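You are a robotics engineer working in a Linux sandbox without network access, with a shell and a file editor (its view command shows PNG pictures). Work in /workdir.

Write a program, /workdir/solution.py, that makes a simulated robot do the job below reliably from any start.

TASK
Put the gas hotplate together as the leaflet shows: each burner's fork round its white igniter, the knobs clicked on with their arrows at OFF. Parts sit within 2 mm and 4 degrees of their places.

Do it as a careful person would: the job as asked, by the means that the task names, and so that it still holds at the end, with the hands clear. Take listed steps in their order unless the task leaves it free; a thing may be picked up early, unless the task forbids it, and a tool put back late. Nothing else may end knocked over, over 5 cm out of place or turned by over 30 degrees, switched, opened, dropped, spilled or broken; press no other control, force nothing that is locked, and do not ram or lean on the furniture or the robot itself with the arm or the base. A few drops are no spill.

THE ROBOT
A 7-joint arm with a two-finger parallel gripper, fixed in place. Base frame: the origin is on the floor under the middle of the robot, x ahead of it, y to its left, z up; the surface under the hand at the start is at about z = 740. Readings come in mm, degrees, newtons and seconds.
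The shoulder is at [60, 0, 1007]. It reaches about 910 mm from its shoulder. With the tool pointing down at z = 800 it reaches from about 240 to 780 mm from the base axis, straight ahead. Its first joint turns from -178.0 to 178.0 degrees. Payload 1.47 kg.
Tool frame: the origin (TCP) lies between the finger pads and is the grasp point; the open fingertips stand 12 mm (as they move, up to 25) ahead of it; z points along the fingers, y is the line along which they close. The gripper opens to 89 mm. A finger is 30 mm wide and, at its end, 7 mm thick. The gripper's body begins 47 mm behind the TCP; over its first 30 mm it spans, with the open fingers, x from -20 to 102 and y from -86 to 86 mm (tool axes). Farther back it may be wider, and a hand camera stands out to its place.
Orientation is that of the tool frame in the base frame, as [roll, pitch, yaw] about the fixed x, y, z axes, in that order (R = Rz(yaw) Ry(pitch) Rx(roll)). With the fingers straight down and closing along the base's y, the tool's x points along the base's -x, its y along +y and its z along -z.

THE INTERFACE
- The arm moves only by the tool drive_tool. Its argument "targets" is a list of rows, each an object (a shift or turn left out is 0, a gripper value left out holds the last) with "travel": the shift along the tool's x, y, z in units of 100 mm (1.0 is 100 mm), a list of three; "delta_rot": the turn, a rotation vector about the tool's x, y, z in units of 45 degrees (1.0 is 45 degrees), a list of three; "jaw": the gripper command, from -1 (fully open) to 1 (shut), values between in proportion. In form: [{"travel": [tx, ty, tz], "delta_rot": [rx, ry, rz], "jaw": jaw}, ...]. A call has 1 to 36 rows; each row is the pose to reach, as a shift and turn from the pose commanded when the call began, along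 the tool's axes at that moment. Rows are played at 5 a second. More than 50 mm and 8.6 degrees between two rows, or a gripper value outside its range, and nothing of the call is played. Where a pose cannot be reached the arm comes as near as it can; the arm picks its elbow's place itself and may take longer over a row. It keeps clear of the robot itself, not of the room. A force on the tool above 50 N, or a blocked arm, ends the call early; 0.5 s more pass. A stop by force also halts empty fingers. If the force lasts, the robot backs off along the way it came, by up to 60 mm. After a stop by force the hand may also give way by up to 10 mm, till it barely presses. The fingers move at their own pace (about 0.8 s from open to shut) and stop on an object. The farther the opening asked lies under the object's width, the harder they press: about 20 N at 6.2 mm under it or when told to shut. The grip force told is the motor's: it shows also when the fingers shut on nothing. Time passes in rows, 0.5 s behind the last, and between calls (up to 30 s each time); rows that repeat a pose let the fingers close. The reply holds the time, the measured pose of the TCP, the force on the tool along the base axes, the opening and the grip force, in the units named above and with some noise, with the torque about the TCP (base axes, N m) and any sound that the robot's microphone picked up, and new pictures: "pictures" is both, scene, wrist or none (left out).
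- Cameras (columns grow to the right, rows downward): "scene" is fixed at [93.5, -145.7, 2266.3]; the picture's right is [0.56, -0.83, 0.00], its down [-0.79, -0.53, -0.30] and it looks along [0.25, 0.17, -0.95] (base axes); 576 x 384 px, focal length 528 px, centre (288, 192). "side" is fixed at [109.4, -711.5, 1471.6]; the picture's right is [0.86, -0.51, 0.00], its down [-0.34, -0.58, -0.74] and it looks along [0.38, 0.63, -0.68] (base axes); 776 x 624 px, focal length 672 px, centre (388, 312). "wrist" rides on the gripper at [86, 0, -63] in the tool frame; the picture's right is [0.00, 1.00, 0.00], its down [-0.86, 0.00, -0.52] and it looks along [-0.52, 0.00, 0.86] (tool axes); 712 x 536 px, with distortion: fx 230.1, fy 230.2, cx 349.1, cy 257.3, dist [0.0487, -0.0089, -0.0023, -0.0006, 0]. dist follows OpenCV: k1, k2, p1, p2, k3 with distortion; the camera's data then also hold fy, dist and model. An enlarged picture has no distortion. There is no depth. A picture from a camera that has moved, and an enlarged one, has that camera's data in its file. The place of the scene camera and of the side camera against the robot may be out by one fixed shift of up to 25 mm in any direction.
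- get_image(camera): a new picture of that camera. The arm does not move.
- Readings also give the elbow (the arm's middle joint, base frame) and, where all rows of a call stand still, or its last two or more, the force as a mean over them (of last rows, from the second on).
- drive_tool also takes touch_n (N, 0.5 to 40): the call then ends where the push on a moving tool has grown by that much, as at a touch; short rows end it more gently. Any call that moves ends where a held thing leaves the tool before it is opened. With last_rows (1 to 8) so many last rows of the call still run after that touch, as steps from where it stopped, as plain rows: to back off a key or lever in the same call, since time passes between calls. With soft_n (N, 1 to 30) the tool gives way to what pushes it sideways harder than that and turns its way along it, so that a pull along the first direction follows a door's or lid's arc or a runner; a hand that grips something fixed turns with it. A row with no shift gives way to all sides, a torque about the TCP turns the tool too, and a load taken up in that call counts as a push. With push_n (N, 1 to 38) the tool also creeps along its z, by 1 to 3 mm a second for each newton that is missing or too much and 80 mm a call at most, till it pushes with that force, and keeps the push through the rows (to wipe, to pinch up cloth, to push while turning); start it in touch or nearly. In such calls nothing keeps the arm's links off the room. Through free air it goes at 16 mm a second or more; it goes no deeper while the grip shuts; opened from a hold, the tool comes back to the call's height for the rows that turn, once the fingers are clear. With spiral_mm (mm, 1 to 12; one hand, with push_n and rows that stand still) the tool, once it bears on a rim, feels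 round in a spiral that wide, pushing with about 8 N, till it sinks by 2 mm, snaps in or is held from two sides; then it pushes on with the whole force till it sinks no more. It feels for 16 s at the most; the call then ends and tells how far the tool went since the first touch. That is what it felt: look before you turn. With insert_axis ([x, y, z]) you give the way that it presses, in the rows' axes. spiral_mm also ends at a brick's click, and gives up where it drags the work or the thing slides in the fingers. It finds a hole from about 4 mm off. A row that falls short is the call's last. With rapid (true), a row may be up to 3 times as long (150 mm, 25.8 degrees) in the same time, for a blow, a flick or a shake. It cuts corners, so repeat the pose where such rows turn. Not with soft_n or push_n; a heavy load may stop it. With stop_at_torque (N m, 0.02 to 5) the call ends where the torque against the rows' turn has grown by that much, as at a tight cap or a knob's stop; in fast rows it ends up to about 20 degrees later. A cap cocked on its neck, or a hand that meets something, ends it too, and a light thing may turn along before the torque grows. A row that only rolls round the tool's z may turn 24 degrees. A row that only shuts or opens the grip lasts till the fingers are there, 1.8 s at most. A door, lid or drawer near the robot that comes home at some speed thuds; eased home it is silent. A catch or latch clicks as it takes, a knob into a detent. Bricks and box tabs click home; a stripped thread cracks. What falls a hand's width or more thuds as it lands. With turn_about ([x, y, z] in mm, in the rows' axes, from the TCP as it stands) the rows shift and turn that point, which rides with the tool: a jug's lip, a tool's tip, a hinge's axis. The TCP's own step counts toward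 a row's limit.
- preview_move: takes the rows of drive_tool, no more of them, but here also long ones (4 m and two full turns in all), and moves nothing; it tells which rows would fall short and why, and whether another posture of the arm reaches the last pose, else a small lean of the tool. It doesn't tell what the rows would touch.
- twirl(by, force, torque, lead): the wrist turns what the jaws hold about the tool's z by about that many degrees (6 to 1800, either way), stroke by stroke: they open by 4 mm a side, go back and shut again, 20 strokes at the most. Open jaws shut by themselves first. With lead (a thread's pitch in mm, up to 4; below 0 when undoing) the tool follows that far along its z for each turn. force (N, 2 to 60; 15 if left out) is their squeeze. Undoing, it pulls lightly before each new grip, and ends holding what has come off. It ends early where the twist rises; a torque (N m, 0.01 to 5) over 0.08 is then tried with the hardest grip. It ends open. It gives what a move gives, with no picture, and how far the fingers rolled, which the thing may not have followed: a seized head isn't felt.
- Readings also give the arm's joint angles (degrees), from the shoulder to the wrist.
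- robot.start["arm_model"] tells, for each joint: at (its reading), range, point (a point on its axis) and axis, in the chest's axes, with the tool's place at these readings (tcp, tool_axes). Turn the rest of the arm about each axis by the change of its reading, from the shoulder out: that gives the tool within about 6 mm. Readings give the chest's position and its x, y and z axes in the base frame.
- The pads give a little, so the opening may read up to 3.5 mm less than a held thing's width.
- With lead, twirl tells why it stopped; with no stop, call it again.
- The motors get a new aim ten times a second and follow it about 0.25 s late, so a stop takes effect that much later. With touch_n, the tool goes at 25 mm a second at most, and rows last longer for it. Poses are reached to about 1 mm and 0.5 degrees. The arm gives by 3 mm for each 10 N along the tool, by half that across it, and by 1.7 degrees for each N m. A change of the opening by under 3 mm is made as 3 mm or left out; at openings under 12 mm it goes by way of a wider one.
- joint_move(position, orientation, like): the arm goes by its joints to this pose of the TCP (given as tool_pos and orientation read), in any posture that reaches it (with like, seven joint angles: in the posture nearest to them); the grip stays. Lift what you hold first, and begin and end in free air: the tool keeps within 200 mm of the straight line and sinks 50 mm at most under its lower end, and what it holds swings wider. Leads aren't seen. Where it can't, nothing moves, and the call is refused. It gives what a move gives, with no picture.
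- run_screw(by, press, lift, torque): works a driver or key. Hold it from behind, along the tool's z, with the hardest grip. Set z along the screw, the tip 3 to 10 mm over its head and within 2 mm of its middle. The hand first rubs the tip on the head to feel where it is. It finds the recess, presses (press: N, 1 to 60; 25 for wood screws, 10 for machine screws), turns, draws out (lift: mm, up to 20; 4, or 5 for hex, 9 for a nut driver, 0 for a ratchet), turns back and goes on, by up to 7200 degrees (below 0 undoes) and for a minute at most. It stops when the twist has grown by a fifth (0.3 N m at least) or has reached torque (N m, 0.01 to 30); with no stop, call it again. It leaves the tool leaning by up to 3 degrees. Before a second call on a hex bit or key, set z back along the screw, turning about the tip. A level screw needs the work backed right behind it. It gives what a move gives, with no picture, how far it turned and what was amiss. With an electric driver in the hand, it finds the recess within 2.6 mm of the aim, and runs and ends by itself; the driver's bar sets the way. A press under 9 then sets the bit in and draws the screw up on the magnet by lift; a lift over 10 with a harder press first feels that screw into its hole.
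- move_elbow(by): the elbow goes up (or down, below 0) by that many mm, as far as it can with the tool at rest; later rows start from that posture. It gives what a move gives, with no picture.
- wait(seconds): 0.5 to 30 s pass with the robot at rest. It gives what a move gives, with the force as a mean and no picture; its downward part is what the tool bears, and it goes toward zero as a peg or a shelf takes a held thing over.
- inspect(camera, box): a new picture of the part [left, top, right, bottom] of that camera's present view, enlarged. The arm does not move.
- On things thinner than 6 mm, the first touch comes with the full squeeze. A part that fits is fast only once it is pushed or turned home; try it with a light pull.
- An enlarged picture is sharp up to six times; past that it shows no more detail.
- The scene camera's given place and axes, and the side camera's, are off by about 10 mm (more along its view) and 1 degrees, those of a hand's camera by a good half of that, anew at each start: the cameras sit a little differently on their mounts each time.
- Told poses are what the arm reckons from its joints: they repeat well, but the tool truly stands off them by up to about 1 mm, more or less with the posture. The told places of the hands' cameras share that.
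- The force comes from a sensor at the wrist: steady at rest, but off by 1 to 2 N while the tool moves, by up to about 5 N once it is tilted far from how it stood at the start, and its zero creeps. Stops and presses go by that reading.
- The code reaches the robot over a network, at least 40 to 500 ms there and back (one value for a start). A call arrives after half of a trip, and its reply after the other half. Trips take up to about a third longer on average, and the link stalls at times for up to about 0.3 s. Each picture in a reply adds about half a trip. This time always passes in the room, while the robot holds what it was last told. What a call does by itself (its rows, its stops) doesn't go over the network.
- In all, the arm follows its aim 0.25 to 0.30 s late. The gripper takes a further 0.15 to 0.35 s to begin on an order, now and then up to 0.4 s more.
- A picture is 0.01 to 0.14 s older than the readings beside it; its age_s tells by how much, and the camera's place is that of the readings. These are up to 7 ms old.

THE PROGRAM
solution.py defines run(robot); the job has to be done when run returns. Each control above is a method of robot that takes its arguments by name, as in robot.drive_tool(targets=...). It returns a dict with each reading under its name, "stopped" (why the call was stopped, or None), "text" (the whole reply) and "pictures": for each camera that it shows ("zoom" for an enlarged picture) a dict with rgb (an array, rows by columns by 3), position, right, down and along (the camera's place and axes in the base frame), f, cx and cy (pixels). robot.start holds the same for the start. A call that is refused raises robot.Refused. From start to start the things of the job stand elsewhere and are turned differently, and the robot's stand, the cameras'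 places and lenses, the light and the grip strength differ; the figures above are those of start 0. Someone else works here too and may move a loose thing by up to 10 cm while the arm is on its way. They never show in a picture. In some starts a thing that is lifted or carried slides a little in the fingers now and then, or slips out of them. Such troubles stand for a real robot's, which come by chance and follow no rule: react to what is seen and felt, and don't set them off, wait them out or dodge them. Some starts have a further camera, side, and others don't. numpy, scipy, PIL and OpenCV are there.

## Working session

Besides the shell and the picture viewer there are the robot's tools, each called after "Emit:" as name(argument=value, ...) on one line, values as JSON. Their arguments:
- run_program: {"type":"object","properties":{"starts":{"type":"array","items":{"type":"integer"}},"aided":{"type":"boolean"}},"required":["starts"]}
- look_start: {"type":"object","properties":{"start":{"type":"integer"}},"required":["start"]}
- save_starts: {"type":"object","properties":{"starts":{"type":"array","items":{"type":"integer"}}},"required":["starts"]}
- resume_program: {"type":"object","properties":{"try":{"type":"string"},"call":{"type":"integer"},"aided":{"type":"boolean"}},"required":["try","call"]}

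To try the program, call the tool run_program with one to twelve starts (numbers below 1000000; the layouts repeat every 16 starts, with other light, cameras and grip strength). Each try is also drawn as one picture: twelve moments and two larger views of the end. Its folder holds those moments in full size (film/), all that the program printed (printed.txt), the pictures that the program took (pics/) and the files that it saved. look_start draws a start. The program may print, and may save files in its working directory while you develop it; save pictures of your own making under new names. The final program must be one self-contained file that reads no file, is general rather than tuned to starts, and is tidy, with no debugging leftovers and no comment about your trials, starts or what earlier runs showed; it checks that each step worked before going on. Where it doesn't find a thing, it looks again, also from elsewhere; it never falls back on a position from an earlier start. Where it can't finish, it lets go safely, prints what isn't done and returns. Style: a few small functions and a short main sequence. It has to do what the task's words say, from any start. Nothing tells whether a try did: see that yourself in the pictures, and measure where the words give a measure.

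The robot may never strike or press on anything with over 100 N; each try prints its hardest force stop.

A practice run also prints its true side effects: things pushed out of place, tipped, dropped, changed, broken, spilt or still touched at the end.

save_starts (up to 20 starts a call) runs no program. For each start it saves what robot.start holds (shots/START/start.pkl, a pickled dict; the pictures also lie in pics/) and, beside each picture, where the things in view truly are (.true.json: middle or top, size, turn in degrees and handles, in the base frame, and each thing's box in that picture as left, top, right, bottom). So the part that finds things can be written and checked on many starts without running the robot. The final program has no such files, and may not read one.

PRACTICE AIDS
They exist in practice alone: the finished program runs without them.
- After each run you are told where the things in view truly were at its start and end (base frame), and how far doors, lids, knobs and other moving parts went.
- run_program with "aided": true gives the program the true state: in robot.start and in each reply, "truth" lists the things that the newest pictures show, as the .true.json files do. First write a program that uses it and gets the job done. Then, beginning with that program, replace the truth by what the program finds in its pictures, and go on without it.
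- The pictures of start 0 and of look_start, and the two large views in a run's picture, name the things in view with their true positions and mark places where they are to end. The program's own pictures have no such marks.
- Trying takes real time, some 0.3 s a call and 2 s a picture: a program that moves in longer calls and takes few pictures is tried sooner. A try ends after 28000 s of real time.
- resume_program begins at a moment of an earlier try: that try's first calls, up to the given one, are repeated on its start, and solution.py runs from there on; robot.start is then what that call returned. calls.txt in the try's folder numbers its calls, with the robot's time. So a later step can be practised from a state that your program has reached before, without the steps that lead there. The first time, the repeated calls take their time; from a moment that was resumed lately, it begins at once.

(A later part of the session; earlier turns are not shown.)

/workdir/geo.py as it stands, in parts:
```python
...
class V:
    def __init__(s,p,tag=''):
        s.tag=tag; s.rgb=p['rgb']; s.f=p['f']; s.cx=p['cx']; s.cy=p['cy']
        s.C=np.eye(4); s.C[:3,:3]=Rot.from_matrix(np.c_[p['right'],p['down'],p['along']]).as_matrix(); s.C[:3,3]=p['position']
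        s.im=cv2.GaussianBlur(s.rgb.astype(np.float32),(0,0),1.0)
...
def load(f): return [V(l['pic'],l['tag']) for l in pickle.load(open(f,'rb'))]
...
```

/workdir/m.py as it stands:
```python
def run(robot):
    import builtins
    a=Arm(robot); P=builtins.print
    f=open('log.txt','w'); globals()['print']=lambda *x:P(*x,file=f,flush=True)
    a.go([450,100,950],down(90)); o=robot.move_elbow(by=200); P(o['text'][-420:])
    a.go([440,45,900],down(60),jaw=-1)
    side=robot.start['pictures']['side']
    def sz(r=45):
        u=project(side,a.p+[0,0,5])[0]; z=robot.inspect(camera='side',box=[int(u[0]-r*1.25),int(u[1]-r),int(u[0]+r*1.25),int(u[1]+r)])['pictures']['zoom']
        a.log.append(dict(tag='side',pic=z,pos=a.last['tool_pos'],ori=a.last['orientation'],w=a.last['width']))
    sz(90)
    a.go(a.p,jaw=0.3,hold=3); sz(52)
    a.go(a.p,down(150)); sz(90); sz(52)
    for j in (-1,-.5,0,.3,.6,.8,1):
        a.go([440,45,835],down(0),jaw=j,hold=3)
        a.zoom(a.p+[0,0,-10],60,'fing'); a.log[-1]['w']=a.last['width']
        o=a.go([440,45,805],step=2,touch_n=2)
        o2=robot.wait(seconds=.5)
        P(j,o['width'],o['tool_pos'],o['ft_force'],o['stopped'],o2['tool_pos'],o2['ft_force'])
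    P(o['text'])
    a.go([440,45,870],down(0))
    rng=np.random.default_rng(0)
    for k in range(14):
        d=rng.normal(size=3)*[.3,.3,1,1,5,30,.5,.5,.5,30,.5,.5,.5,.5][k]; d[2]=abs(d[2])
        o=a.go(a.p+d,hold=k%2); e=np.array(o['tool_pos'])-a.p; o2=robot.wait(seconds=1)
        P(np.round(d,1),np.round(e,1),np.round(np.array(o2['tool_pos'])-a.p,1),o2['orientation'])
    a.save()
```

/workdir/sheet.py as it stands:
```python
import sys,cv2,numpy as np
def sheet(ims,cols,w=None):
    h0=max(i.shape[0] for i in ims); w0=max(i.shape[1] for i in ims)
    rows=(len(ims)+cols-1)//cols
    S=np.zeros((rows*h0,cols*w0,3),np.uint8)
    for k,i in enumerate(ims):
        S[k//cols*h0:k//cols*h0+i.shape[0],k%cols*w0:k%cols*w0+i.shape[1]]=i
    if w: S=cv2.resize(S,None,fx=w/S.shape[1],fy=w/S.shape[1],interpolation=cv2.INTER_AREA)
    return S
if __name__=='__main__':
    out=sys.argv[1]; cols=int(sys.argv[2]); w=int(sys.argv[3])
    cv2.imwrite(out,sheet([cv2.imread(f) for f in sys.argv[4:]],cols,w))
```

View /workdir/v/a.png

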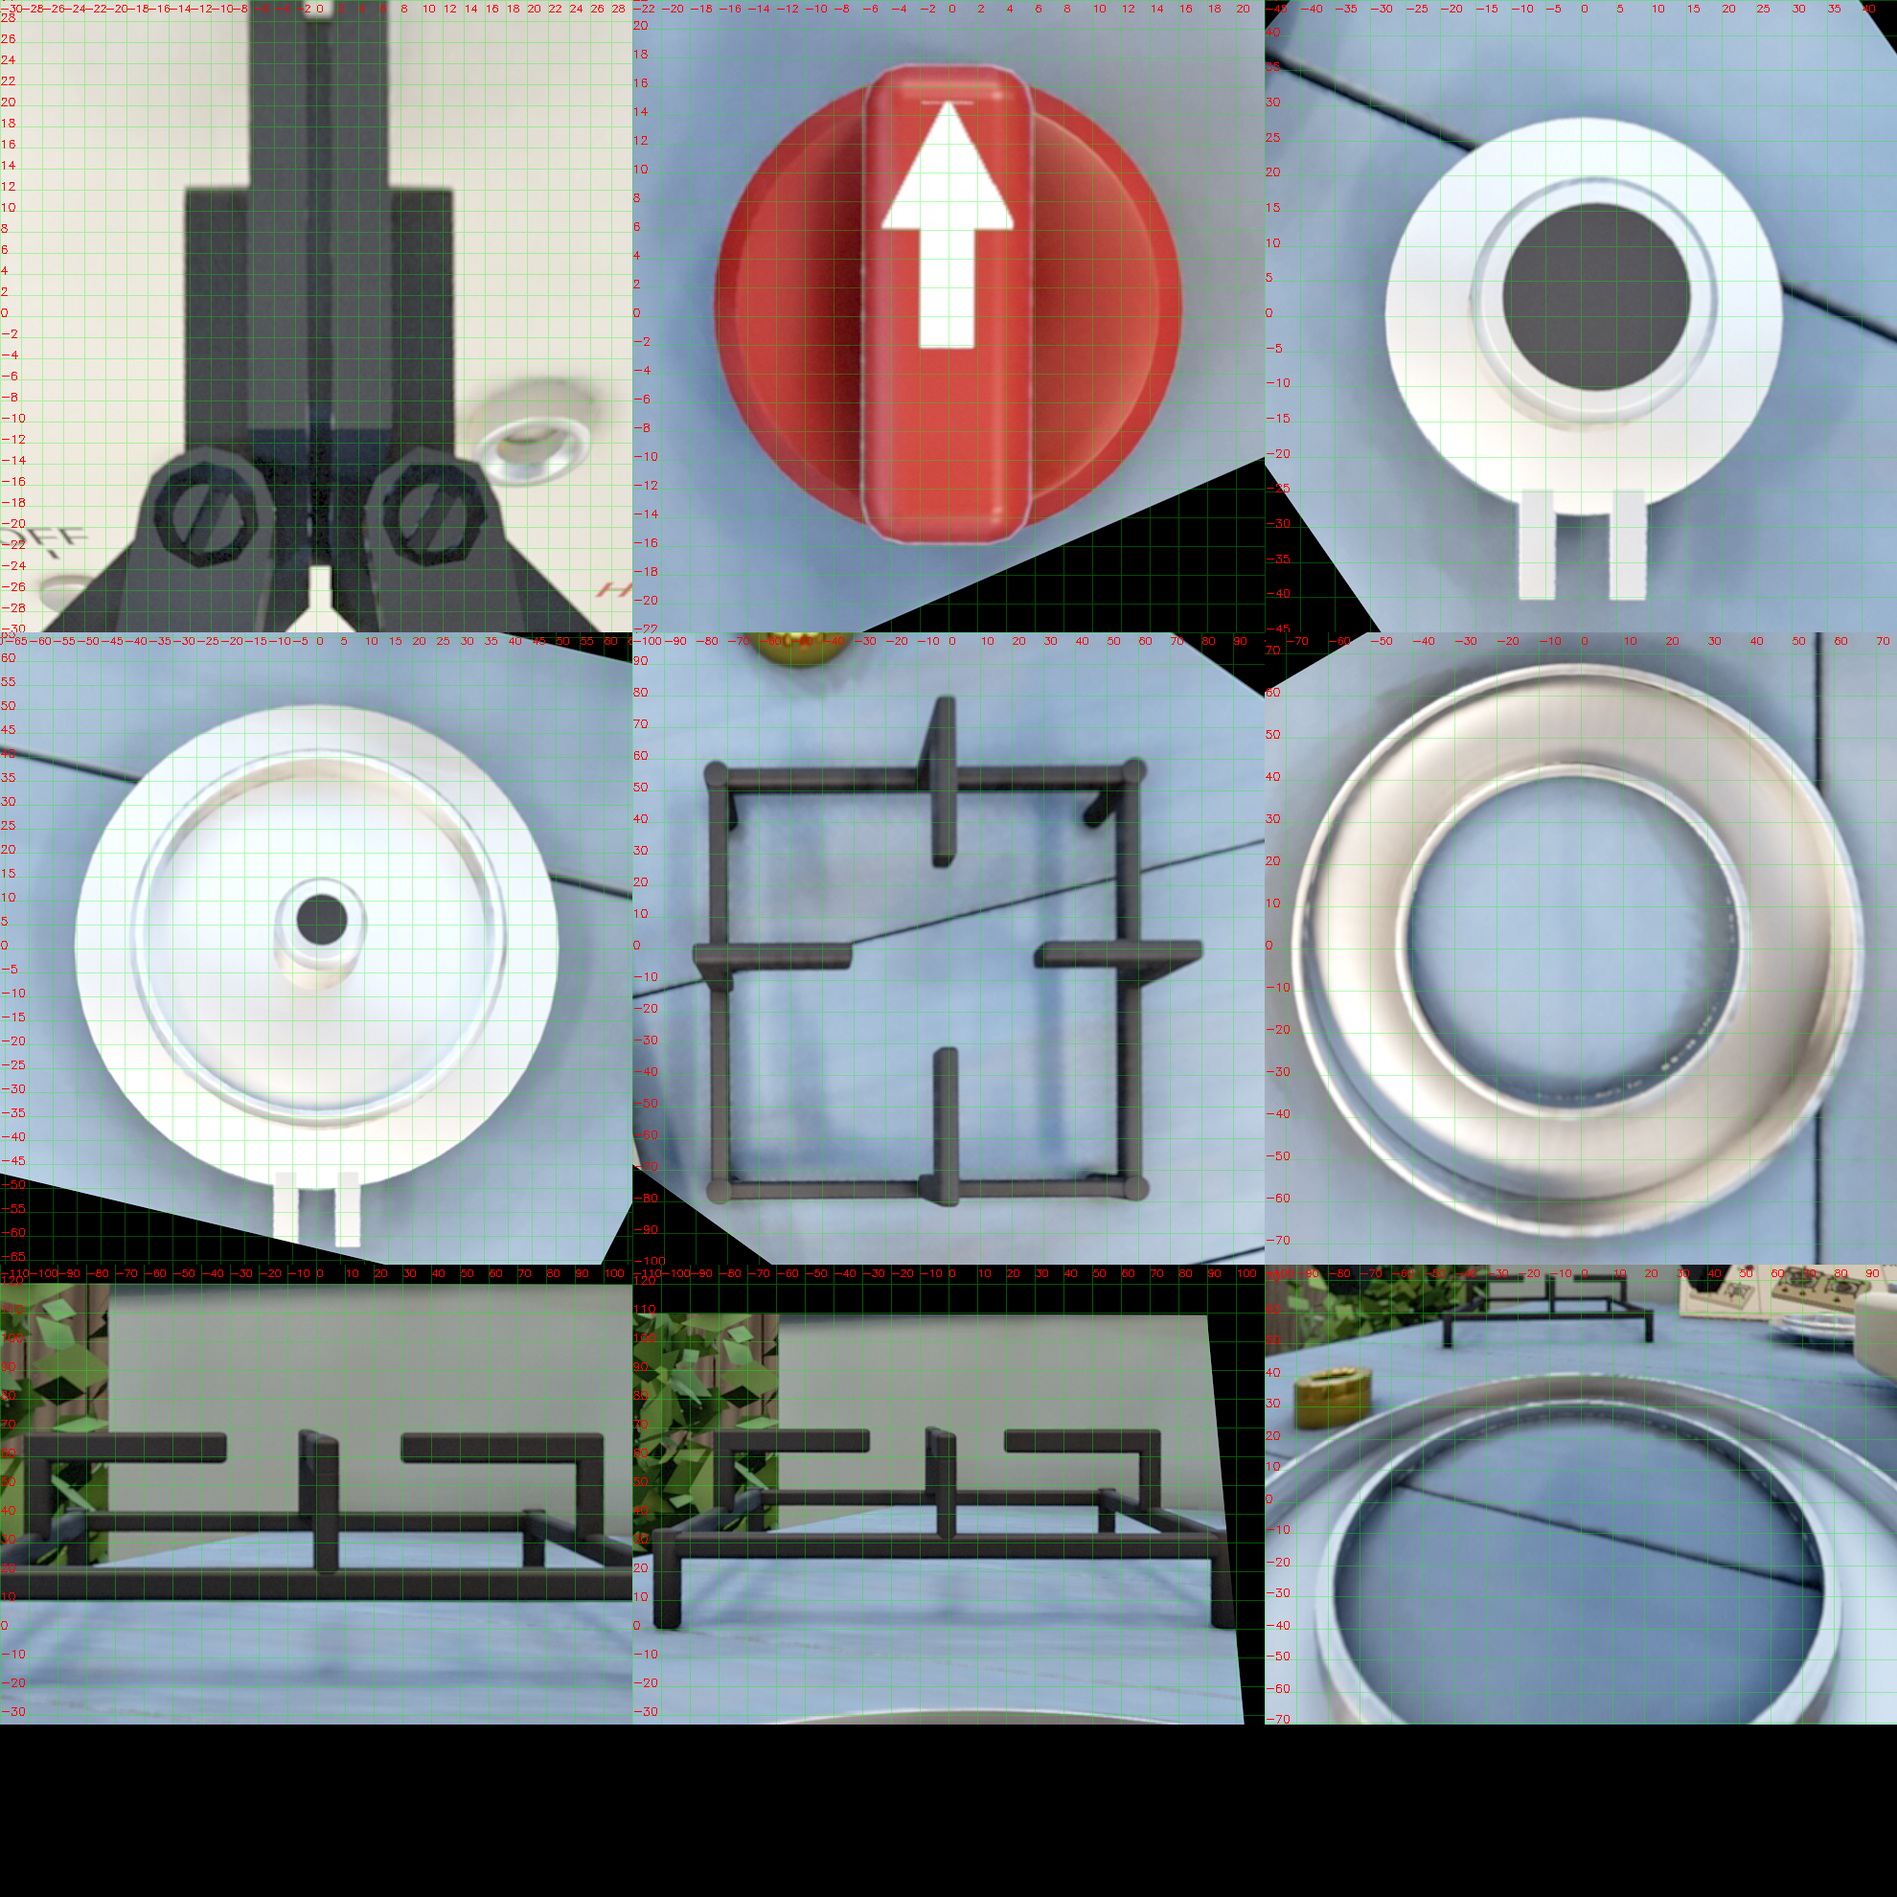

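```bash
cd /workdir; mkdir -p src; cat > src/a_geometry.py <<'E'
"""Puts the gas hotplate together, in the order of its leaflet.

The hand camera is calibrated on the hotplate. Each part is then found by its colour, measured by
fitting its known edges, picked up, measured again in the fingers, lowered on to its seat by touch
and checked. Lengths are in mm, angles in degrees; poses are 4 x 4 matrices.
"""
from dataclasses import dataclass

import cv2
import numpy as np
from numpy.linalg import inv, norm
from scipy.spatial.transform import Rotation

UP = np.array([0.0, 0.0, 1.0])


class Trouble(Exception):
    """A step did not work out."""


# ---------------------------------------------------------------- poses

def frame(*values):
    """The pose for a shift and a rotation vector: x, y, z, rx, ry, rz (0 where left out)."""
    return frames(np.r_[values, np.zeros(6 - len(values))])


def frames(values):
    """The same as frame, for an array of such rows."""
    poses = np.zeros(values.shape[:-1] + (4, 4))
    poses[..., :3, :3] = Rotation.from_rotvec(values[..., 3:], degrees=True).as_matrix()
    poses[..., :3, 3] = values[..., :3]
    poses[..., 3, 3] = 1
    return poses


def values_of(pose):
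    """The inverse of frames."""
    turn = Rotation.from_matrix(pose[..., :3, :3]).as_rotvec(degrees=True)
    return np.concatenate([pose[..., :3, 3], turn], axis=-1)


def spin(angle):
    return frame(0, 0, 0, 0, 0, angle)


def raised(pose, by):
    return frame(0, 0, by) @ pose


def apply(pose, points):
    return np.asarray(points, float) @ np.swapaxes(pose[..., :3, :3], -1, -2) + pose[..., None, :3, 3]


def wrap(angle, period=360):
    return (angle + period / 2) % period - period / 2


def heading(pose):
    """The turn about the vertical, read from the pose's y axis."""
    return np.degrees(np.arctan2(-pose[..., 0, 1], pose[..., 1, 1]))


def lean(pose):
    """The angle between the pose's z axis and the vertical line."""
    return np.degrees(np.arccos(np.minimum(abs(pose[..., 2, 2]), 1)))


def unit(vectors):
    return vectors / norm(vectors, axis=-1, keepdims=True)


E
cat > src/b_parts.py <<'E'
# ---------------------------------------------------------------- the hotplate and its parts
# A shape is a list of edge samples. Each holds four corners of the solid's cross-section (the one
# that stands out most, as seen from the camera, makes the edge), the edge's direction and its
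# shade: 1 where the solid is brighter than what lies beside it, -1 where darker, 0 if unknown.

def samples(points, along, section, shade):
    out = np.cross(along, UP)
    corners = [points + side * out + z * UP for side, z in (section * 4)[:4]]
    return np.stack(corners + [along, np.full_like(along, shade)], axis=1)


def circle(section, shade=0, hole=False, at=(0, 0)):
    """The outline of a turned solid, or of a hole in one; section lists (radius, height)."""
    count = int(np.clip(section[0][0] * 3.1, 31, 101))
    angle = np.arange(count) * 2 * np.pi / count
    way = -1 if hole else 1
    along = way * np.c_[-np.sin(angle), np.cos(angle), 0 * angle]
    return samples(np.r_[at, 0.0], along, [(way * r, z) for r, z in section], shade)


def line(start, end, section, shade=0, step=1.5):
    """A straight edge with the solid on its left; section lists (way to the right, height)."""
    start, end = np.r_[start, 0.0], np.r_[end, 0.0]
    count = max(2, int(norm(end - start) / step))
    points = start + np.outer((np.arange(count) + 0.5) / count, end - start)
    return samples(points, np.tile(unit(end - start), (count, 1)), section, shade)


def bar(start, end, half, low, high, shade=0, step=1.5):
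    """Both long edges of a level bar."""
    section = [(half, low), (half, high)]
    return np.vstack([line(start, end, section, shade, step), line(end, start, section, shade, step)])


def drip_ring(outer, inner):
    return np.vstack([circle([(outer, 0), (outer, 14)]), circle([(outer - 2, 14)], 1, hole=True),
                      circle([(inner, 0), (inner, 6)], hole=True), circle([(inner + 2, 6)])])


def burner_body(flange, dot, top):
    prongs = [bar((x, -flange - 1), (x, -flange - 11.5), 2.5, 17.5, 17.5, 1, 1) for x in (-6.4, 6.4)]
    tips = [line((x - 2, -flange - 12), (x + 2, -flange - 12), [(0, 17.5)], 1, 1) for x in (-6.4, 6.4)]
    return np.vstack([circle([(flange, 17.5)]), circle([(flange, 14), (flange, 17.5)]),
                      circle([(dot, top)], -1)] + prongs + tips)


def flame_ring(outer, inner, top, tooth):
    return np.vstack([circle([(outer, 0), (outer, top)]), circle([(outer, top)], 1),
                      circle([(outer - tooth, top)], 1), circle([(inner + 1, top)], 1, hole=True),
                      circle([(inner + 1 + tooth, top)], 1, hole=True)])


def cap(outer, inner=None):
    edges = [circle([(outer, 6), (outer, 12), (outer - 2, 14)], -1)]
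    if inner:
        edges.append(circle([(inner, 14)], hole=True))
    return np.vstack(edges)


def grate(half):
    edges = []
    for x, y in ((1, 0), (0, 1), (-1, 0), (0, -1)):
        out, side = np.array([x, y]), np.array([-y, x])
        edges.append(bar(half * out - (half - 6) * side, half * out + (half - 6) * side, 3, 25.5, 32.5, -1, 7))
        edges.append(bar(33 * out, (half - 5) * out, 3.3, 58.5, 67.5, -1, 5))
    return np.vstack(edges)


def knob():
    arrow = [(0, 14.3), (-4.5, 5.5), (-1.9, 5.5), (-1.9, -2.8), (1.9, -2.8), (1.9, 5.5), (4.5, 5.5)]
    edges = [line(a, b, [(0, 27.1)], 1, 1) for a, b in zip(arrow, arrow[1:] + arrow[:1])]
    return np.vstack(edges + [circle([(17, 0), (17, 11.5), (15.5, 13)])])


@dataclass(eq=False)
class Part:
    """A part, in its own frame: the origin is the middle of its underside."""
    name: str
    shape: np.ndarray
    colour: str
    radii: tuple        # inner and outer radius
    top: float
    hold: tuple         # where the fingertips go; they close along y
    width: float        # the opening when it is held
    play: float         # how much wider the fingers open to take it
    seat: tuple         # its place on the hotplate
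    entry: float        # it may meet the hotplate from this far over its seat
    period: float = 0   # the least turn that leaves it the same; 0 for a round part
    pose: np.ndarray = None
    done: bool = False


# The hotplate's frame: the origin is on its top, under the large burner; y points away from the knobs.
DECK = 60
OUTLINE = [(-120, -194), (340, -194), (340, 116), (-120, 116)]
LARGE, SMALL = (0, 0), (235, 0)
PLATES = [(LARGE, 62), (SMALL, 40)]
IGNITERS = [(0, -57), (235, -35)]
STEMS = [(-50, -151), (50, -151), (235, -151)]
SOCKETS = [(x + i * half, j * half) for x, half in ((0, 98), (235, 79)) for i in (-1, 1) for j in (-1, 1)]
PLATE_EDGES = np.vstack([circle([(r - 0.2, 0), (r - 0.2, 3.8), (r - 1.4, 5)], -1, at=at) for at, r in PLATES])
FITTING_EDGES = np.vstack([circle([(11, 0), (11, 6)], at=at) for at in SOCKETS]
                          + [circle([(8, 6)], at=at) for at in SOCKETS]
                          + [circle([(12, 0), (12, 3)], at=at) for at in STEMS])


def leaflet_parts():
    """The loose parts, in the order in which the leaflet puts them on."""
    return [
        Part("large drip ring", drip_ring(89, 63), "steel", (63, 89), 14, (0, 87.4, 4), 3, 13, (*LARGE, 0), 38),
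        Part("small drip ring", drip_ring(67, 41), "steel", (41, 67), 14, (0, 65.2, 4), 3.5, 13, (*SMALL, 0), 38),
        Part("large burner body", burner_body(50, 4.8, 31.6), "white", (0, 50), 31.5, (0, 0, 19.5), 18, 12,
             (*LARGE, 5), 22, 360),
        Part("small burner body", burner_body(28, 12.3, 29.6), "white", (0, 28), 29.5, (0, 0, 19.5), 33, 12,
             (*SMALL, 5), 22, 360),
        Part("inner flame crown", flame_ring(16, 9.7, 21, 1), "brass", (9.7, 16), 21, (0, 0, 8), 32, 12,
             (*LARGE, 22.5), 15),
        Part("large flame ring", flame_ring(48, 36.3, 17, 1.8), "brass", (36.3, 48), 17, (0, 40.5, 8), 15, 12,
             (*LARGE, 22.5), 22),
        Part("small flame ring", flame_ring(26.5, 17.3, 17, 1.5), "brass", (17.3, 26.5), 17, (0, 0, 4), 53, 12,
             (*SMALL, 22.5), 15),
        Part("inner burner disc", cap(18), "black", (0, 18), 14, (0, 0, 4), 36, 12, (*LARGE, 37.5), 7),
        Part("black ring cap", cap(50, 32), "black", (32, 50), 14, (0, 39.2, 7), 21.5, 12, (*LARGE, 33.5), 19),
        Part("small burner disc", cap(29), "black", (0, 29), 14, (0, 0, 4), 58, 12, (*SMALL, 33.5), 7),
        Part("large grate", grate(98), "black", (95, 101), 68, (46, 0, 55), 7, 14, (*LARGE, 0), 8, 90),
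        Part("small grate", grate(79), "black", (76, 82), 68, (45, 0, 55), 7, 14, (*SMALL, 0), 8, 90),
    ] + [Part("red gas knob", knob(), "red", (0, 17), 27, (0, 0, 14.5), 12, 12, (*at, 3), 14, 360) for at in STEMS]


def grips(part):
    """The fingertips' poses on a part: by turn about the part, by side of the camera, by tilt."""
    if part.colour == "red":
        turns = [90]
    else:
        turns = range(0, 360, 90 if part.period == 90 else 10)
    tip = tip_depth(part.width)
    return np.array([[[spin(turn) @ frame(*part.hold, 0, 0, side) @ frame(0, 0, 0, 180) @ tilted(tilt, tip)
                       for tilt in TILTS] for side in (0, 180)] for turn in turns])


TILTS = (0, 12, 20, 26, 32, 38, 44)


def tilted(tilt, tip):
    """The tool, tilted with its camera up, such that the fingers' lowest corner is level with the origin."""
    corner = max(15 - tilt / 2, 5)
    return frame(-corner, 0, 0, 0, tilt) @ frame(15, 0, -tip)


E
cat > src/c_arm.py <<'E'
# ---------------------------------------------------------------- the arm

SHOULDER = np.array([60.0, 0.0, 1007.0])
WIDEST = 89


def tip_depth(width):
    """How far the fingertips stand ahead of the TCP: they swing on links of 55 mm."""
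    return np.sqrt(55 ** 2 - (width / 2 - 8.9) ** 2) - 29.5


def hand_boxes(width):
    """The fingers and the gripper's body as boxes (least corner, greatest corner) in the tool frame."""
    gap, tip = width / 2, tip_depth(width)
    finger = np.array([[(-15, gap, tip - 39), (15, gap + 7, tip)],
                       [(-8, gap, tip - 39), (8, gap + 13, tip - 11)],
                       [(-17, gap, tip - 55), (17, gap + 28, tip - 36)],
                       [(-17, gap, -95), (17, min(gap + 65, 86), tip - 55)]])
    return np.vstack([finger, np.sort(finger * (1, -1, 1), axis=1), [[(-20, -50, -170), (20, 50, -47)]]])


def hand_points(width):
    """Points all over the hand, with its camera and the wrist."""
    mounts = [[(68, -17, -95), (104, 17, -45)], [(-60, -17, -130), (-20, 17, -75)], [(-48, -48, -290), (48, 48, -130)]]
    grid = np.array(np.meshgrid(*[(0, 0.5, 1)] * 3)).reshape(3, -1).T
    return np.vstack([low + grid * (high - low) for low, high in np.vstack([hand_boxes(width), mounts])])


def bearing(pose):
    """The direction from the shoulder to a pose."""
    return np.degrees(np.arctan2(pose[..., 1, 3], pose[..., 0, 3] - SHOULDER[0]))


def wrist_roll(tool):
    """0 where the camera is on the hand's far side. The last joint cannot pass 180."""
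    return wrap(heading(tool) + 180 - bearing(tool))


def strain(tool):
    """What tool poses cost the arm: near full stretch, at the end of the roll, or with a straight wrist."""
    along = tool[..., :3, 2]
    flange = tool[..., :3, 3] - 247 * along - SHOULDER
    outward = unit(flange - along * np.sum(flange * along, axis=-1, keepdims=True))
    wrist = flange - 76 * outward
    reach = norm(wrist, axis=-1)
    droop = np.arccos(np.clip((reach ** 2 + 352 ** 2 - 298 ** 2) / (2 * 352 * reach), -1, 1))[..., None]
    forearm = unit(wrist) * np.cos(droop) - unit(UP - unit(wrist) * unit(wrist)[..., 2:]) * np.sin(droop)
    bend = np.degrees(np.arccos(np.clip(np.sum(forearm * along, axis=-1), -1, 1)))
    return (np.maximum(reach - 600, 0) * 0.5 + np.maximum(reach - 635, 0) * 20 + np.maximum(260 - reach, 0)
            + np.maximum(abs(wrist_roll(tool)) - 125, 0) ** 2 * 0.05 + np.maximum(30 - bend, 0) * 2)


class Arm:
    """Drives the tool through poses given in the base frame."""

    def __init__(self, robot):
        self.robot = robot
        self.note(robot.start)
        self.aim = self.pose

    def note(self, reply):
        self.reply = reply
        self.width = reply["width"]
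        self.pose = frame(*reply["tool_pos"])
        self.pose[:3, :3] = Rotation.from_euler("xyz", reply["orientation"], degrees=True).as_matrix()

    def play(self, poses, opening=None, **options):
        """One call, one row a pose. Tells whether it ran to its end."""
        steps = values_of(inv(self.aim) @ np.array(poses))
        rows = [{"travel": (step[:3] / 100).tolist(), "delta_rot": (step[3:] / 45).tolist()} for step in steps]
        if opening is not None:
            rows = [dict(row, jaw=float(np.clip(1 - 2 * opening / WIDEST, -1, 1))) for row in rows]
        self.note(self.robot.drive_tool(targets=rows, **options))
        complete = not self.reply["stopped"] and not any(key.startswith("out of reach") for key in self.reply)
        error = values_of(inv(poses[-1]) @ self.pose)
        if complete and norm(error[:3]) < 4 and norm(error[3:]) < 3:
            self.aim = poses[-1] @ frames(error * 0.25)
            return True
        self.aim = self.pose
        return False

    def path(self, goal, step):
        """Poses on the straight line to the goal, turning the way that the last joint allows."""
        start, joint = self.aim, self.reply["joint angles"][6]
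        roll = wrap(wrist_roll(start) + joint) - joint
        turn = wrist_roll(goal) - roll + wrap(bearing(goal) - bearing(start))
        if abs(wrap(turn)) < 15:
            turn = wrap(turn)
        rest = values_of(inv(start) @ spin(-turn) @ goal)[3:]
        shift = goal[:3, 3] - start[:3, 3]
        count = int(max(norm(shift) / step, (abs(turn) + norm(rest)) / 7.5)) + 1
        poses = []
        for share in np.arange(1, count + 1) / count:
            poses.append(spin(share * turn) @ start @ frame(0, 0, 0, *share * rest))
            poses[-1][:3, 3] = start[:3, 3] + share * shift
        return poses

    def follow(self, poses, opening=None, **options):
        return all(self.play(poses[k:k + 36], opening, **options) for k in range(0, len(poses), 36))

    def go(self, goal, opening=None, step=40, **options):
        return self.follow(self.path(goal, step), opening, **options)

    def set_fingers(self, opening):
        self.play([self.aim] * 3, opening)


E
cat > src/d_vision.py <<'E'
# ---------------------------------------------------------------- measuring with the hand camera

class View:
    """An enlarged (and so undistorted) picture, with the pose of the hand that took it."""

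    def __init__(self, picture, eye):
        self.rgb = picture["rgb"].astype(np.float32)
        self.focal, self.centre = picture["f"], np.array([picture["cx"], picture["cy"]])
        self.eye, self.width = eye, eye.arm.width
        self.tool = told_pose(picture) @ inv(eye.told_mount)

    @property
    def camera(self):
        return self.tool @ self.eye.mount

    def pixels(self, points):
        local = (points - self.camera[:3, 3]) @ self.camera[:3, :3]
        return self.centre + self.focal * local[..., :2] / np.maximum(local[..., 2:], 1)

    def colours(self, points, blur=0.8):
        """The colours at a table of points; blur is in pixels."""
        image = cv2.GaussianBlur(self.rgb, (0, 0), blur)
        return cv2.remap(image, self.pixels(points).astype(np.float32), None, cv2.INTER_LINEAR,
                         borderMode=cv2.BORDER_REPLICATE)

    def shows(self, points):
        """Which points lie in the picture and not behind the hand."""
        pixels = self.pixels(points)
        free = np.all((pixels > 4) & (pixels < np.array(self.rgb.shape[1::-1]) - 5), axis=-1)
        lens = self.eye.mount[:3, 3]
        rays = (points - self.tool[:3, 3]) @ self.tool[:3, :3] - lens + 1e-9
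        for low, high in hand_boxes(self.width):
            near, far = (low - 1.5 - lens) / rays, (high + 1.5 - lens) / rays
            enter, leave = np.minimum(near, far).max(axis=-1), np.maximum(near, far).min(axis=-1)
            free &= (enter > leave) | (enter > 1)
        return free

    def edges(self, shape, poses):
        """Where a shape's edges lie as seen from here, and the directions across them."""
        lens = apply(inv(poses), [self.camera[:3, 3]])
        across = unit(np.cross(shape[:, 0] - lens, shape[:, 4]))
        outermost = np.einsum("nkd,...nd->...nk", shape[:, :4], across).argmax(axis=-1)
        return apply(poses, shape[np.arange(len(shape)), outermost]), across @ np.swapaxes(poses[..., :3, :3], -1, -2)

    def contrast(self, points, across, shade, scale):
        """How strong an edge is at each of a table of points, between samples about scale mm to its sides."""
        pixel = norm(points.mean(axis=(0, 1)) - self.camera[:3, 3]) / self.focal
        half = max(scale, 1.3 * pixel)
        step = np.subtract(*np.split(self.colours(np.hstack([points - half * across, points + half * across]),
                                                  0.6 * half / pixel), 2, axis=1))
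        return norm(step, axis=-1) * (shade * step.sum(axis=-1) >= 0)


def told_pose(picture):
    pose = frame(*picture["position"])
    pose[:3, :3] = Rotation.from_matrix(np.c_[picture["right"], picture["down"], picture["along"]]).as_matrix()
    return pose


class Eye:
    """The hand camera. Its mount is its pose in the tool frame."""

    def __init__(self, robot, arm):
        self.robot, self.arm = robot, arm
        picture = robot.start["pictures"]["wrist"]
        self.lens = np.array([[picture["f"], 0, picture["cx"]], [0, picture.get("fy", picture["f"]), picture["cy"]], [0, 0, 1]])
        self.distortion = np.array(picture.get("dist", np.zeros(5)), float)
        self.size = np.array(picture["rgb"].shape[1::-1])
        self.mount = self.told_mount = inv(arm.pose) @ told_pose(picture)

    def look(self, points=None):
        """A picture that takes in these points, or the whole view."""
        middle = half = self.size / 2
        if points is not None:
            local = apply(inv(self.arm.pose @ self.mount), points)
            rays = np.clip(local / np.maximum(local[:, 2:], 1), -1.7, 1.7)
            pixels = cv2.projectPoints(rays, np.zeros(3), np.zeros(3), self.lens, self.distortion)[0][:, 0]
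            low, high = np.clip(pixels.min(axis=0), 0, self.size), np.clip(pixels.max(axis=0), 0, self.size)
            half = half * np.clip(np.max((high - low) / self.size) * 1.1, 1 / 7, 1)
            middle = np.clip((low + high) / 2, half, self.size - half)
        box = np.r_[middle - half, middle + half].round().astype(int).tolist()
        return View(self.robot.inspect(camera="wrist", box=box)["pictures"]["zoom"], self)


def extent(shape, pose, margin):
    """Points round a shape, to frame a picture of it."""
    points = shape[:, :4].reshape(-1, 3)[::3]
    return apply(pose, np.vstack([points + margin * np.array(way) for way in ((1, 0, 0), (-1, 0, 0), (0, 1, 0), (0, -1, 0))]))


def edge_score(shape, views, poses, scale):
    """For each pose, how well the shape's edges fall on edges of the pictures."""
    total = 0
    for view in views:
        seen = view.shows(view.edges(shape, poses[0])[0])
        if seen.any():
            strength = view.contrast(*view.edges(shape[seen], poses), shape[seen, 5, 0], scale)
            total = total + np.sum(strength / (strength + 40), axis=1)
    return total + np.zeros(len(poses))


def search(shape, views, pose, spread, pivot):
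    """The best pose within about a spread of this one, by random trials that close in."""
    random = np.random.default_rng(0)
    shape = shape[random.permutation(len(shape))[:160]]
    levers = norm(shape[:, 0] - pivot[:3, 3], axis=1).mean() * np.pi / 180
    reach = np.max(spread * [1, 1, 1, levers, levers, levers])
    trials, size = np.zeros((1, 6)), reach
    while True:
        trials = trials[np.arange(500) % len(trials)]
        trials[20:] += random.normal(size=(480, 6)) * np.minimum(spread, size / np.r_[1, 1, 1, levers, levers, levers])
        poses = pose @ pivot @ frames(trials) @ inv(pivot)
        score = edge_score(shape, views, poses, max(size / 3, 0.3)) - 0.5 * np.sum((trials / spread) ** 2, axis=1)
        trials = trials[np.argsort(-score)[:20]]
        if size < 0.5:
            return pose @ pivot @ frames(trials[0]) @ inv(pivot)
        size *= 0.55


def edge_offsets(shape, view, pose, reach):
    """For each edge sample in view: its place, the direction across it, the way to the picture's edge, a weight."""
    points, across = view.edges(shape, pose)
    seen = view.shows(points)
    points, across, ways = points[seen], across[seen], np.linspace(-reach, reach, 31)
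    if not seen.any():
        return points, across, np.zeros(0), np.zeros(0)
    strength = view.contrast(points[:, None] + ways[:, None] * across[:, None], across[:, None], shape[seen, 5, :1], reach / 8)
    left, mid, right = strength[:, :-2], strength[:, 1:-1], strength[:, 2:]
    peaks = mid * (mid >= left) * (mid > right)
    rows, best = np.arange(len(points)), np.argmax(peaks * np.exp(-(ways[1:-1] / reach) ** 2), axis=1)
    left, mid, right, peak = (a[rows, best] for a in (left, mid, right, peaks))
    fraction = np.clip(0.5 * (right - left) / np.maximum(2 * mid - left - right, 1e-6), -1, 1)
    return points, across, ways[best + 1] + fraction * (ways[1] - ways[0]), peak ** 2 / (peak ** 2 + 15 ** 2)


def motion_rows(points, across, pose):
    """How far edges move across themselves for small shifts and turns about a pose."""
    across = across @ pose[:3, :3]
    return np.hstack([across, np.radians(np.cross(apply(inv(pose), points), across))])


def robust_step(rows, offsets, weights, scale, spread, so_far):
    """The change that best closes the offsets, ignoring stray ones; the total change is expected within spread."""
    step = np.zeros(len(spread))
    for _ in range(6):
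        weight = weights / (1 + ((offsets - rows @ step) / scale) ** 2) / 0.6 ** 2
        step = np.linalg.solve((rows.T * weight) @ rows + np.diag(spread ** -2.0),
                               (rows.T * weight) @ offsets - so_far / spread ** 2)
    return step


def fit(shape, views, pose, spread, pivot=(0, 0, 0)):
    """A shape's pose, and the share of its edges that the pictures confirm.

    spread tells how far off the given pose may be: three shifts, and three turns about the pivot."""
    spread, pivot = np.maximum(spread, 1e-3), frame(*pivot)
    found = search(shape, views, pose, spread, pivot)
    for reach in (1.5, 1.0, 0.8, 0.8):
        points, across, offsets, weights = map(np.concatenate, zip(*[edge_offsets(shape, v, found, reach) for v in views]))
        rows = motion_rows(points, across, found @ pivot)
        step = robust_step(rows, offsets, weights, reach / 4, spread, values_of(inv(pose @ pivot) @ found @ pivot))
        found = found @ pivot @ frames(step) @ inv(pivot)
    confirmed = np.sum(weights * (abs(offsets - rows @ step) < 0.4))
    return found, confirmed / max(len(weights), len(shape) / 3)


def calibrate(eye, views, base):
    """Fits the camera's mount and the hotplate's pose together to views of its two plates."""
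    spread, start = np.array([50, 50, 20, 0.05, 0.05, 20, 8, 8, 8, 1.5, 1.5, 1.5]), base
    for reach in (14, 10, 6, 4, 2.5, 1.5, 1.2):
        rows, offsets, weights = [], [], []
        for view in views:
            points, across, offset, weight = edge_offsets(PLATE_EDGES, view, base, reach)
            rows.append(np.hstack([motion_rows(points, across, base), -motion_rows(points, across, view.camera)]))
            offsets.append(offset)
            weights.append(weight)
        rows, offsets, weights = map(np.concatenate, (rows, offsets, weights))
        so_far = np.r_[values_of(inv(start) @ base), values_of(inv(eye.told_mount) @ eye.mount)]
        step = robust_step(rows, offsets, weights, reach / 2.5, spread, so_far)
        base, eye.mount = base @ frames(step[:6]), eye.mount @ frames(step[6:])
    return base, np.mean(weights * (abs(offsets - rows @ step) < 0.8))


E
cat > dev.py <<'E'
import glob,json,pickle,cv2,numpy as np,types,sys
from sheet import sheet
S=types.ModuleType('S'); sys.modules['S']=S
exec(''.join(open(f).read() for f in sorted(glob.glob('/workdir/src/[a-y]*.py'))),S.__dict__)
globals().update({k:v for k,v in S.__dict__.items() if not k.startswith('__')})
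class FakeArm: width=88.7
class FakeEye:
    def __init__(s,told,mount=None): s.told_mount=told; s.mount=told if mount is None else mount; s.arm=FakeArm()
def eye_of(start):
    a=FakeArm(); S.Arm.note(a,start); return FakeEye(inv(a.pose)@told_pose(start['pictures']['wrist']))
def overlay(v,shape,pose,im=None,col=(0,255,0),gamma=1):
    if im is None: im=np.ascontiguousarray((255*(v.rgb[...,::-1]/255)**gamma).astype(np.uint8))
    P,n=v.edges(shape,pose); ok=v.shows(P)
    for u in v.pixels(P)[ok]: cv2.circle(im,(int(round(u[0]*16)),int(round(u[1]*16))),18,col,-1,cv2.LINE_AA,4)
    return im
def txt(im,t,y=22):
    cv2.putText(im,t,(4,y),0,.7,(0,0,0),4); cv2.putText(im,t,(4,y),0,.7,(0,255,255),1); return im
np.set_printoptions(precision=2,suppress=True,linewidth=170)
E
cat > t5.py <<'E'
from dev import *
import time
eye=eye_of(pickle.load(open('shots/1/start.pkl','rb')))
ld=lambda f:[(l['tag'],View(l['pic'],eye)) for l in pickle.load(open(f,'rb'))]
L=ld('runs/006_start1/log.pkl')
b,q=calibrate(eye,[v for t,v in L if t!='base'],frame(451,169,800,0,0,-89)); print(values_of(b),q,values_of(inv(eye.told_mount)@eye.mount))
pickle.dump((eye.told_mount,eye.mount,b),open('cal1b.pkl','wb'))
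T=json.load(open('shots/1/pics/000_side.true.json'))['things']
parts={p.name:p for p in leaflet_parts()}
ims=[]
for n,v in ld('runs/005_start1/log.pkl'):
    t=[x for x in T if x['name']==n][0]; p=parts[n]; P=frame(*t['centre'][:2],740,0,0,t['yaw'])
    if 'body' in n: P=P@frame(0,6)
    t0=time.time(); F,q=fit(p.shape,[v],P@frame(3,-2),np.array([3,3,1,.01,.01,3 if p.period else 0]))
    print(n,values_of(inv(P)@F),round(q,2),round(time.time()-t0,2)); ims.append(txt(overlay(v,p.shape,F),n))
cv2.imwrite('v/a.png',sheet(ims[1::2],4,2000))
E
python3 t5.py
```

```text
[454.42 164.63 800.58   0.01   0.02 -89.3 ] 0.97622514 [ 0.32  1.54  8.31 -0.22 -0.44  0.14]
small drip ring [ 0.27 -1.44  0.87  0.   -0.    0.  ] 0.51 0.1
small drip ring [-0.05 -1.55  1.92 -0.   -0.   -0.  ] 0.63 0.1
red gas knob [ 0.    0.53  0.3  -0.   -0.   -0.06] 0.53 0.07
red gas knob [ 0.15  0.32  0.46 -0.   -0.   -0.02] 0.64 0.08
small grate [-0.15 -0.77 -3.07  0.    0.    0.46] 0.84 0.11
small grate [ 0.32  0.1  -2.37 -0.    0.    0.41] 0.7 0.12
small burner disc [-0.21  0.8   0.3  -0.   -0.    0.  ] 0.91 0.07
small burner disc [-0.29  1.09  0.19 -0.   -0.    0.  ] 0.93 0.07
small flame ring [ 0.16  0.52 -0.27  0.   -0.    0.  ] 0.29 0.11
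small flame ring [ 0.83  1.22 -0.11  0.   -0.   -0.  ] 0.31 0.11
small burner body [ 0.16 -0.37  1.17  0.   -0.   -0.29] 0.95 0.11
small burner body [ 0.29 -0.03  1.12  0.   -0.   -0.35] 0.83 0.1
black ring cap [-0.87  0.26  2.34 -0.   -0.   -0.  ] 0.59 0.11
black ring cap [-0.91  0.34  2.74 -0.   -0.   -0.  ] 0.56 0.11
large flame ring [-0.11 -0.61  1.38  0.    0.    0.  ] 0.37 0.11
large flame ring [-0.85 -0.39  0.75  0.    0.    0.  ] 0.36 0.11
large burner body [-0.07 -0.65  0.66  0.    0.    0.1 ] 0.91 0.11
large burner body [-0.05 -0.31  1.49  0.   -0.    0.06] 0.9 0.11
large grate [-1.31 -1.28 -1.37  0.    0.    0.17] 0.79 0.11
large grate [-1.5  -1.3  -1.33  0.    0.    0.16] 0.8 0.11
inner flame crown [-0.58  0.05 -0.64  0.    0.    0.  ] 0.5 0.12
inner flame crown [-0.49  0.17 -0.42  0.   -0.   -0.  ] 0.48 0.12
inner burner disc [-0.55  1.   -0.22 -0.   -0.   -0.  ] 0.99 0.05
inner burner disc [-0.43  1.05 -0.19 -0.    0.    0.  ] 0.98 0.05
large drip ring [ 1.16 -1.94 -1.13  0.    0.   -0.  ] 0.41 0.1
large drip ring [-0.04 -0.76  2.54  0.    0.   -0.  ] 0.61 0.12
```

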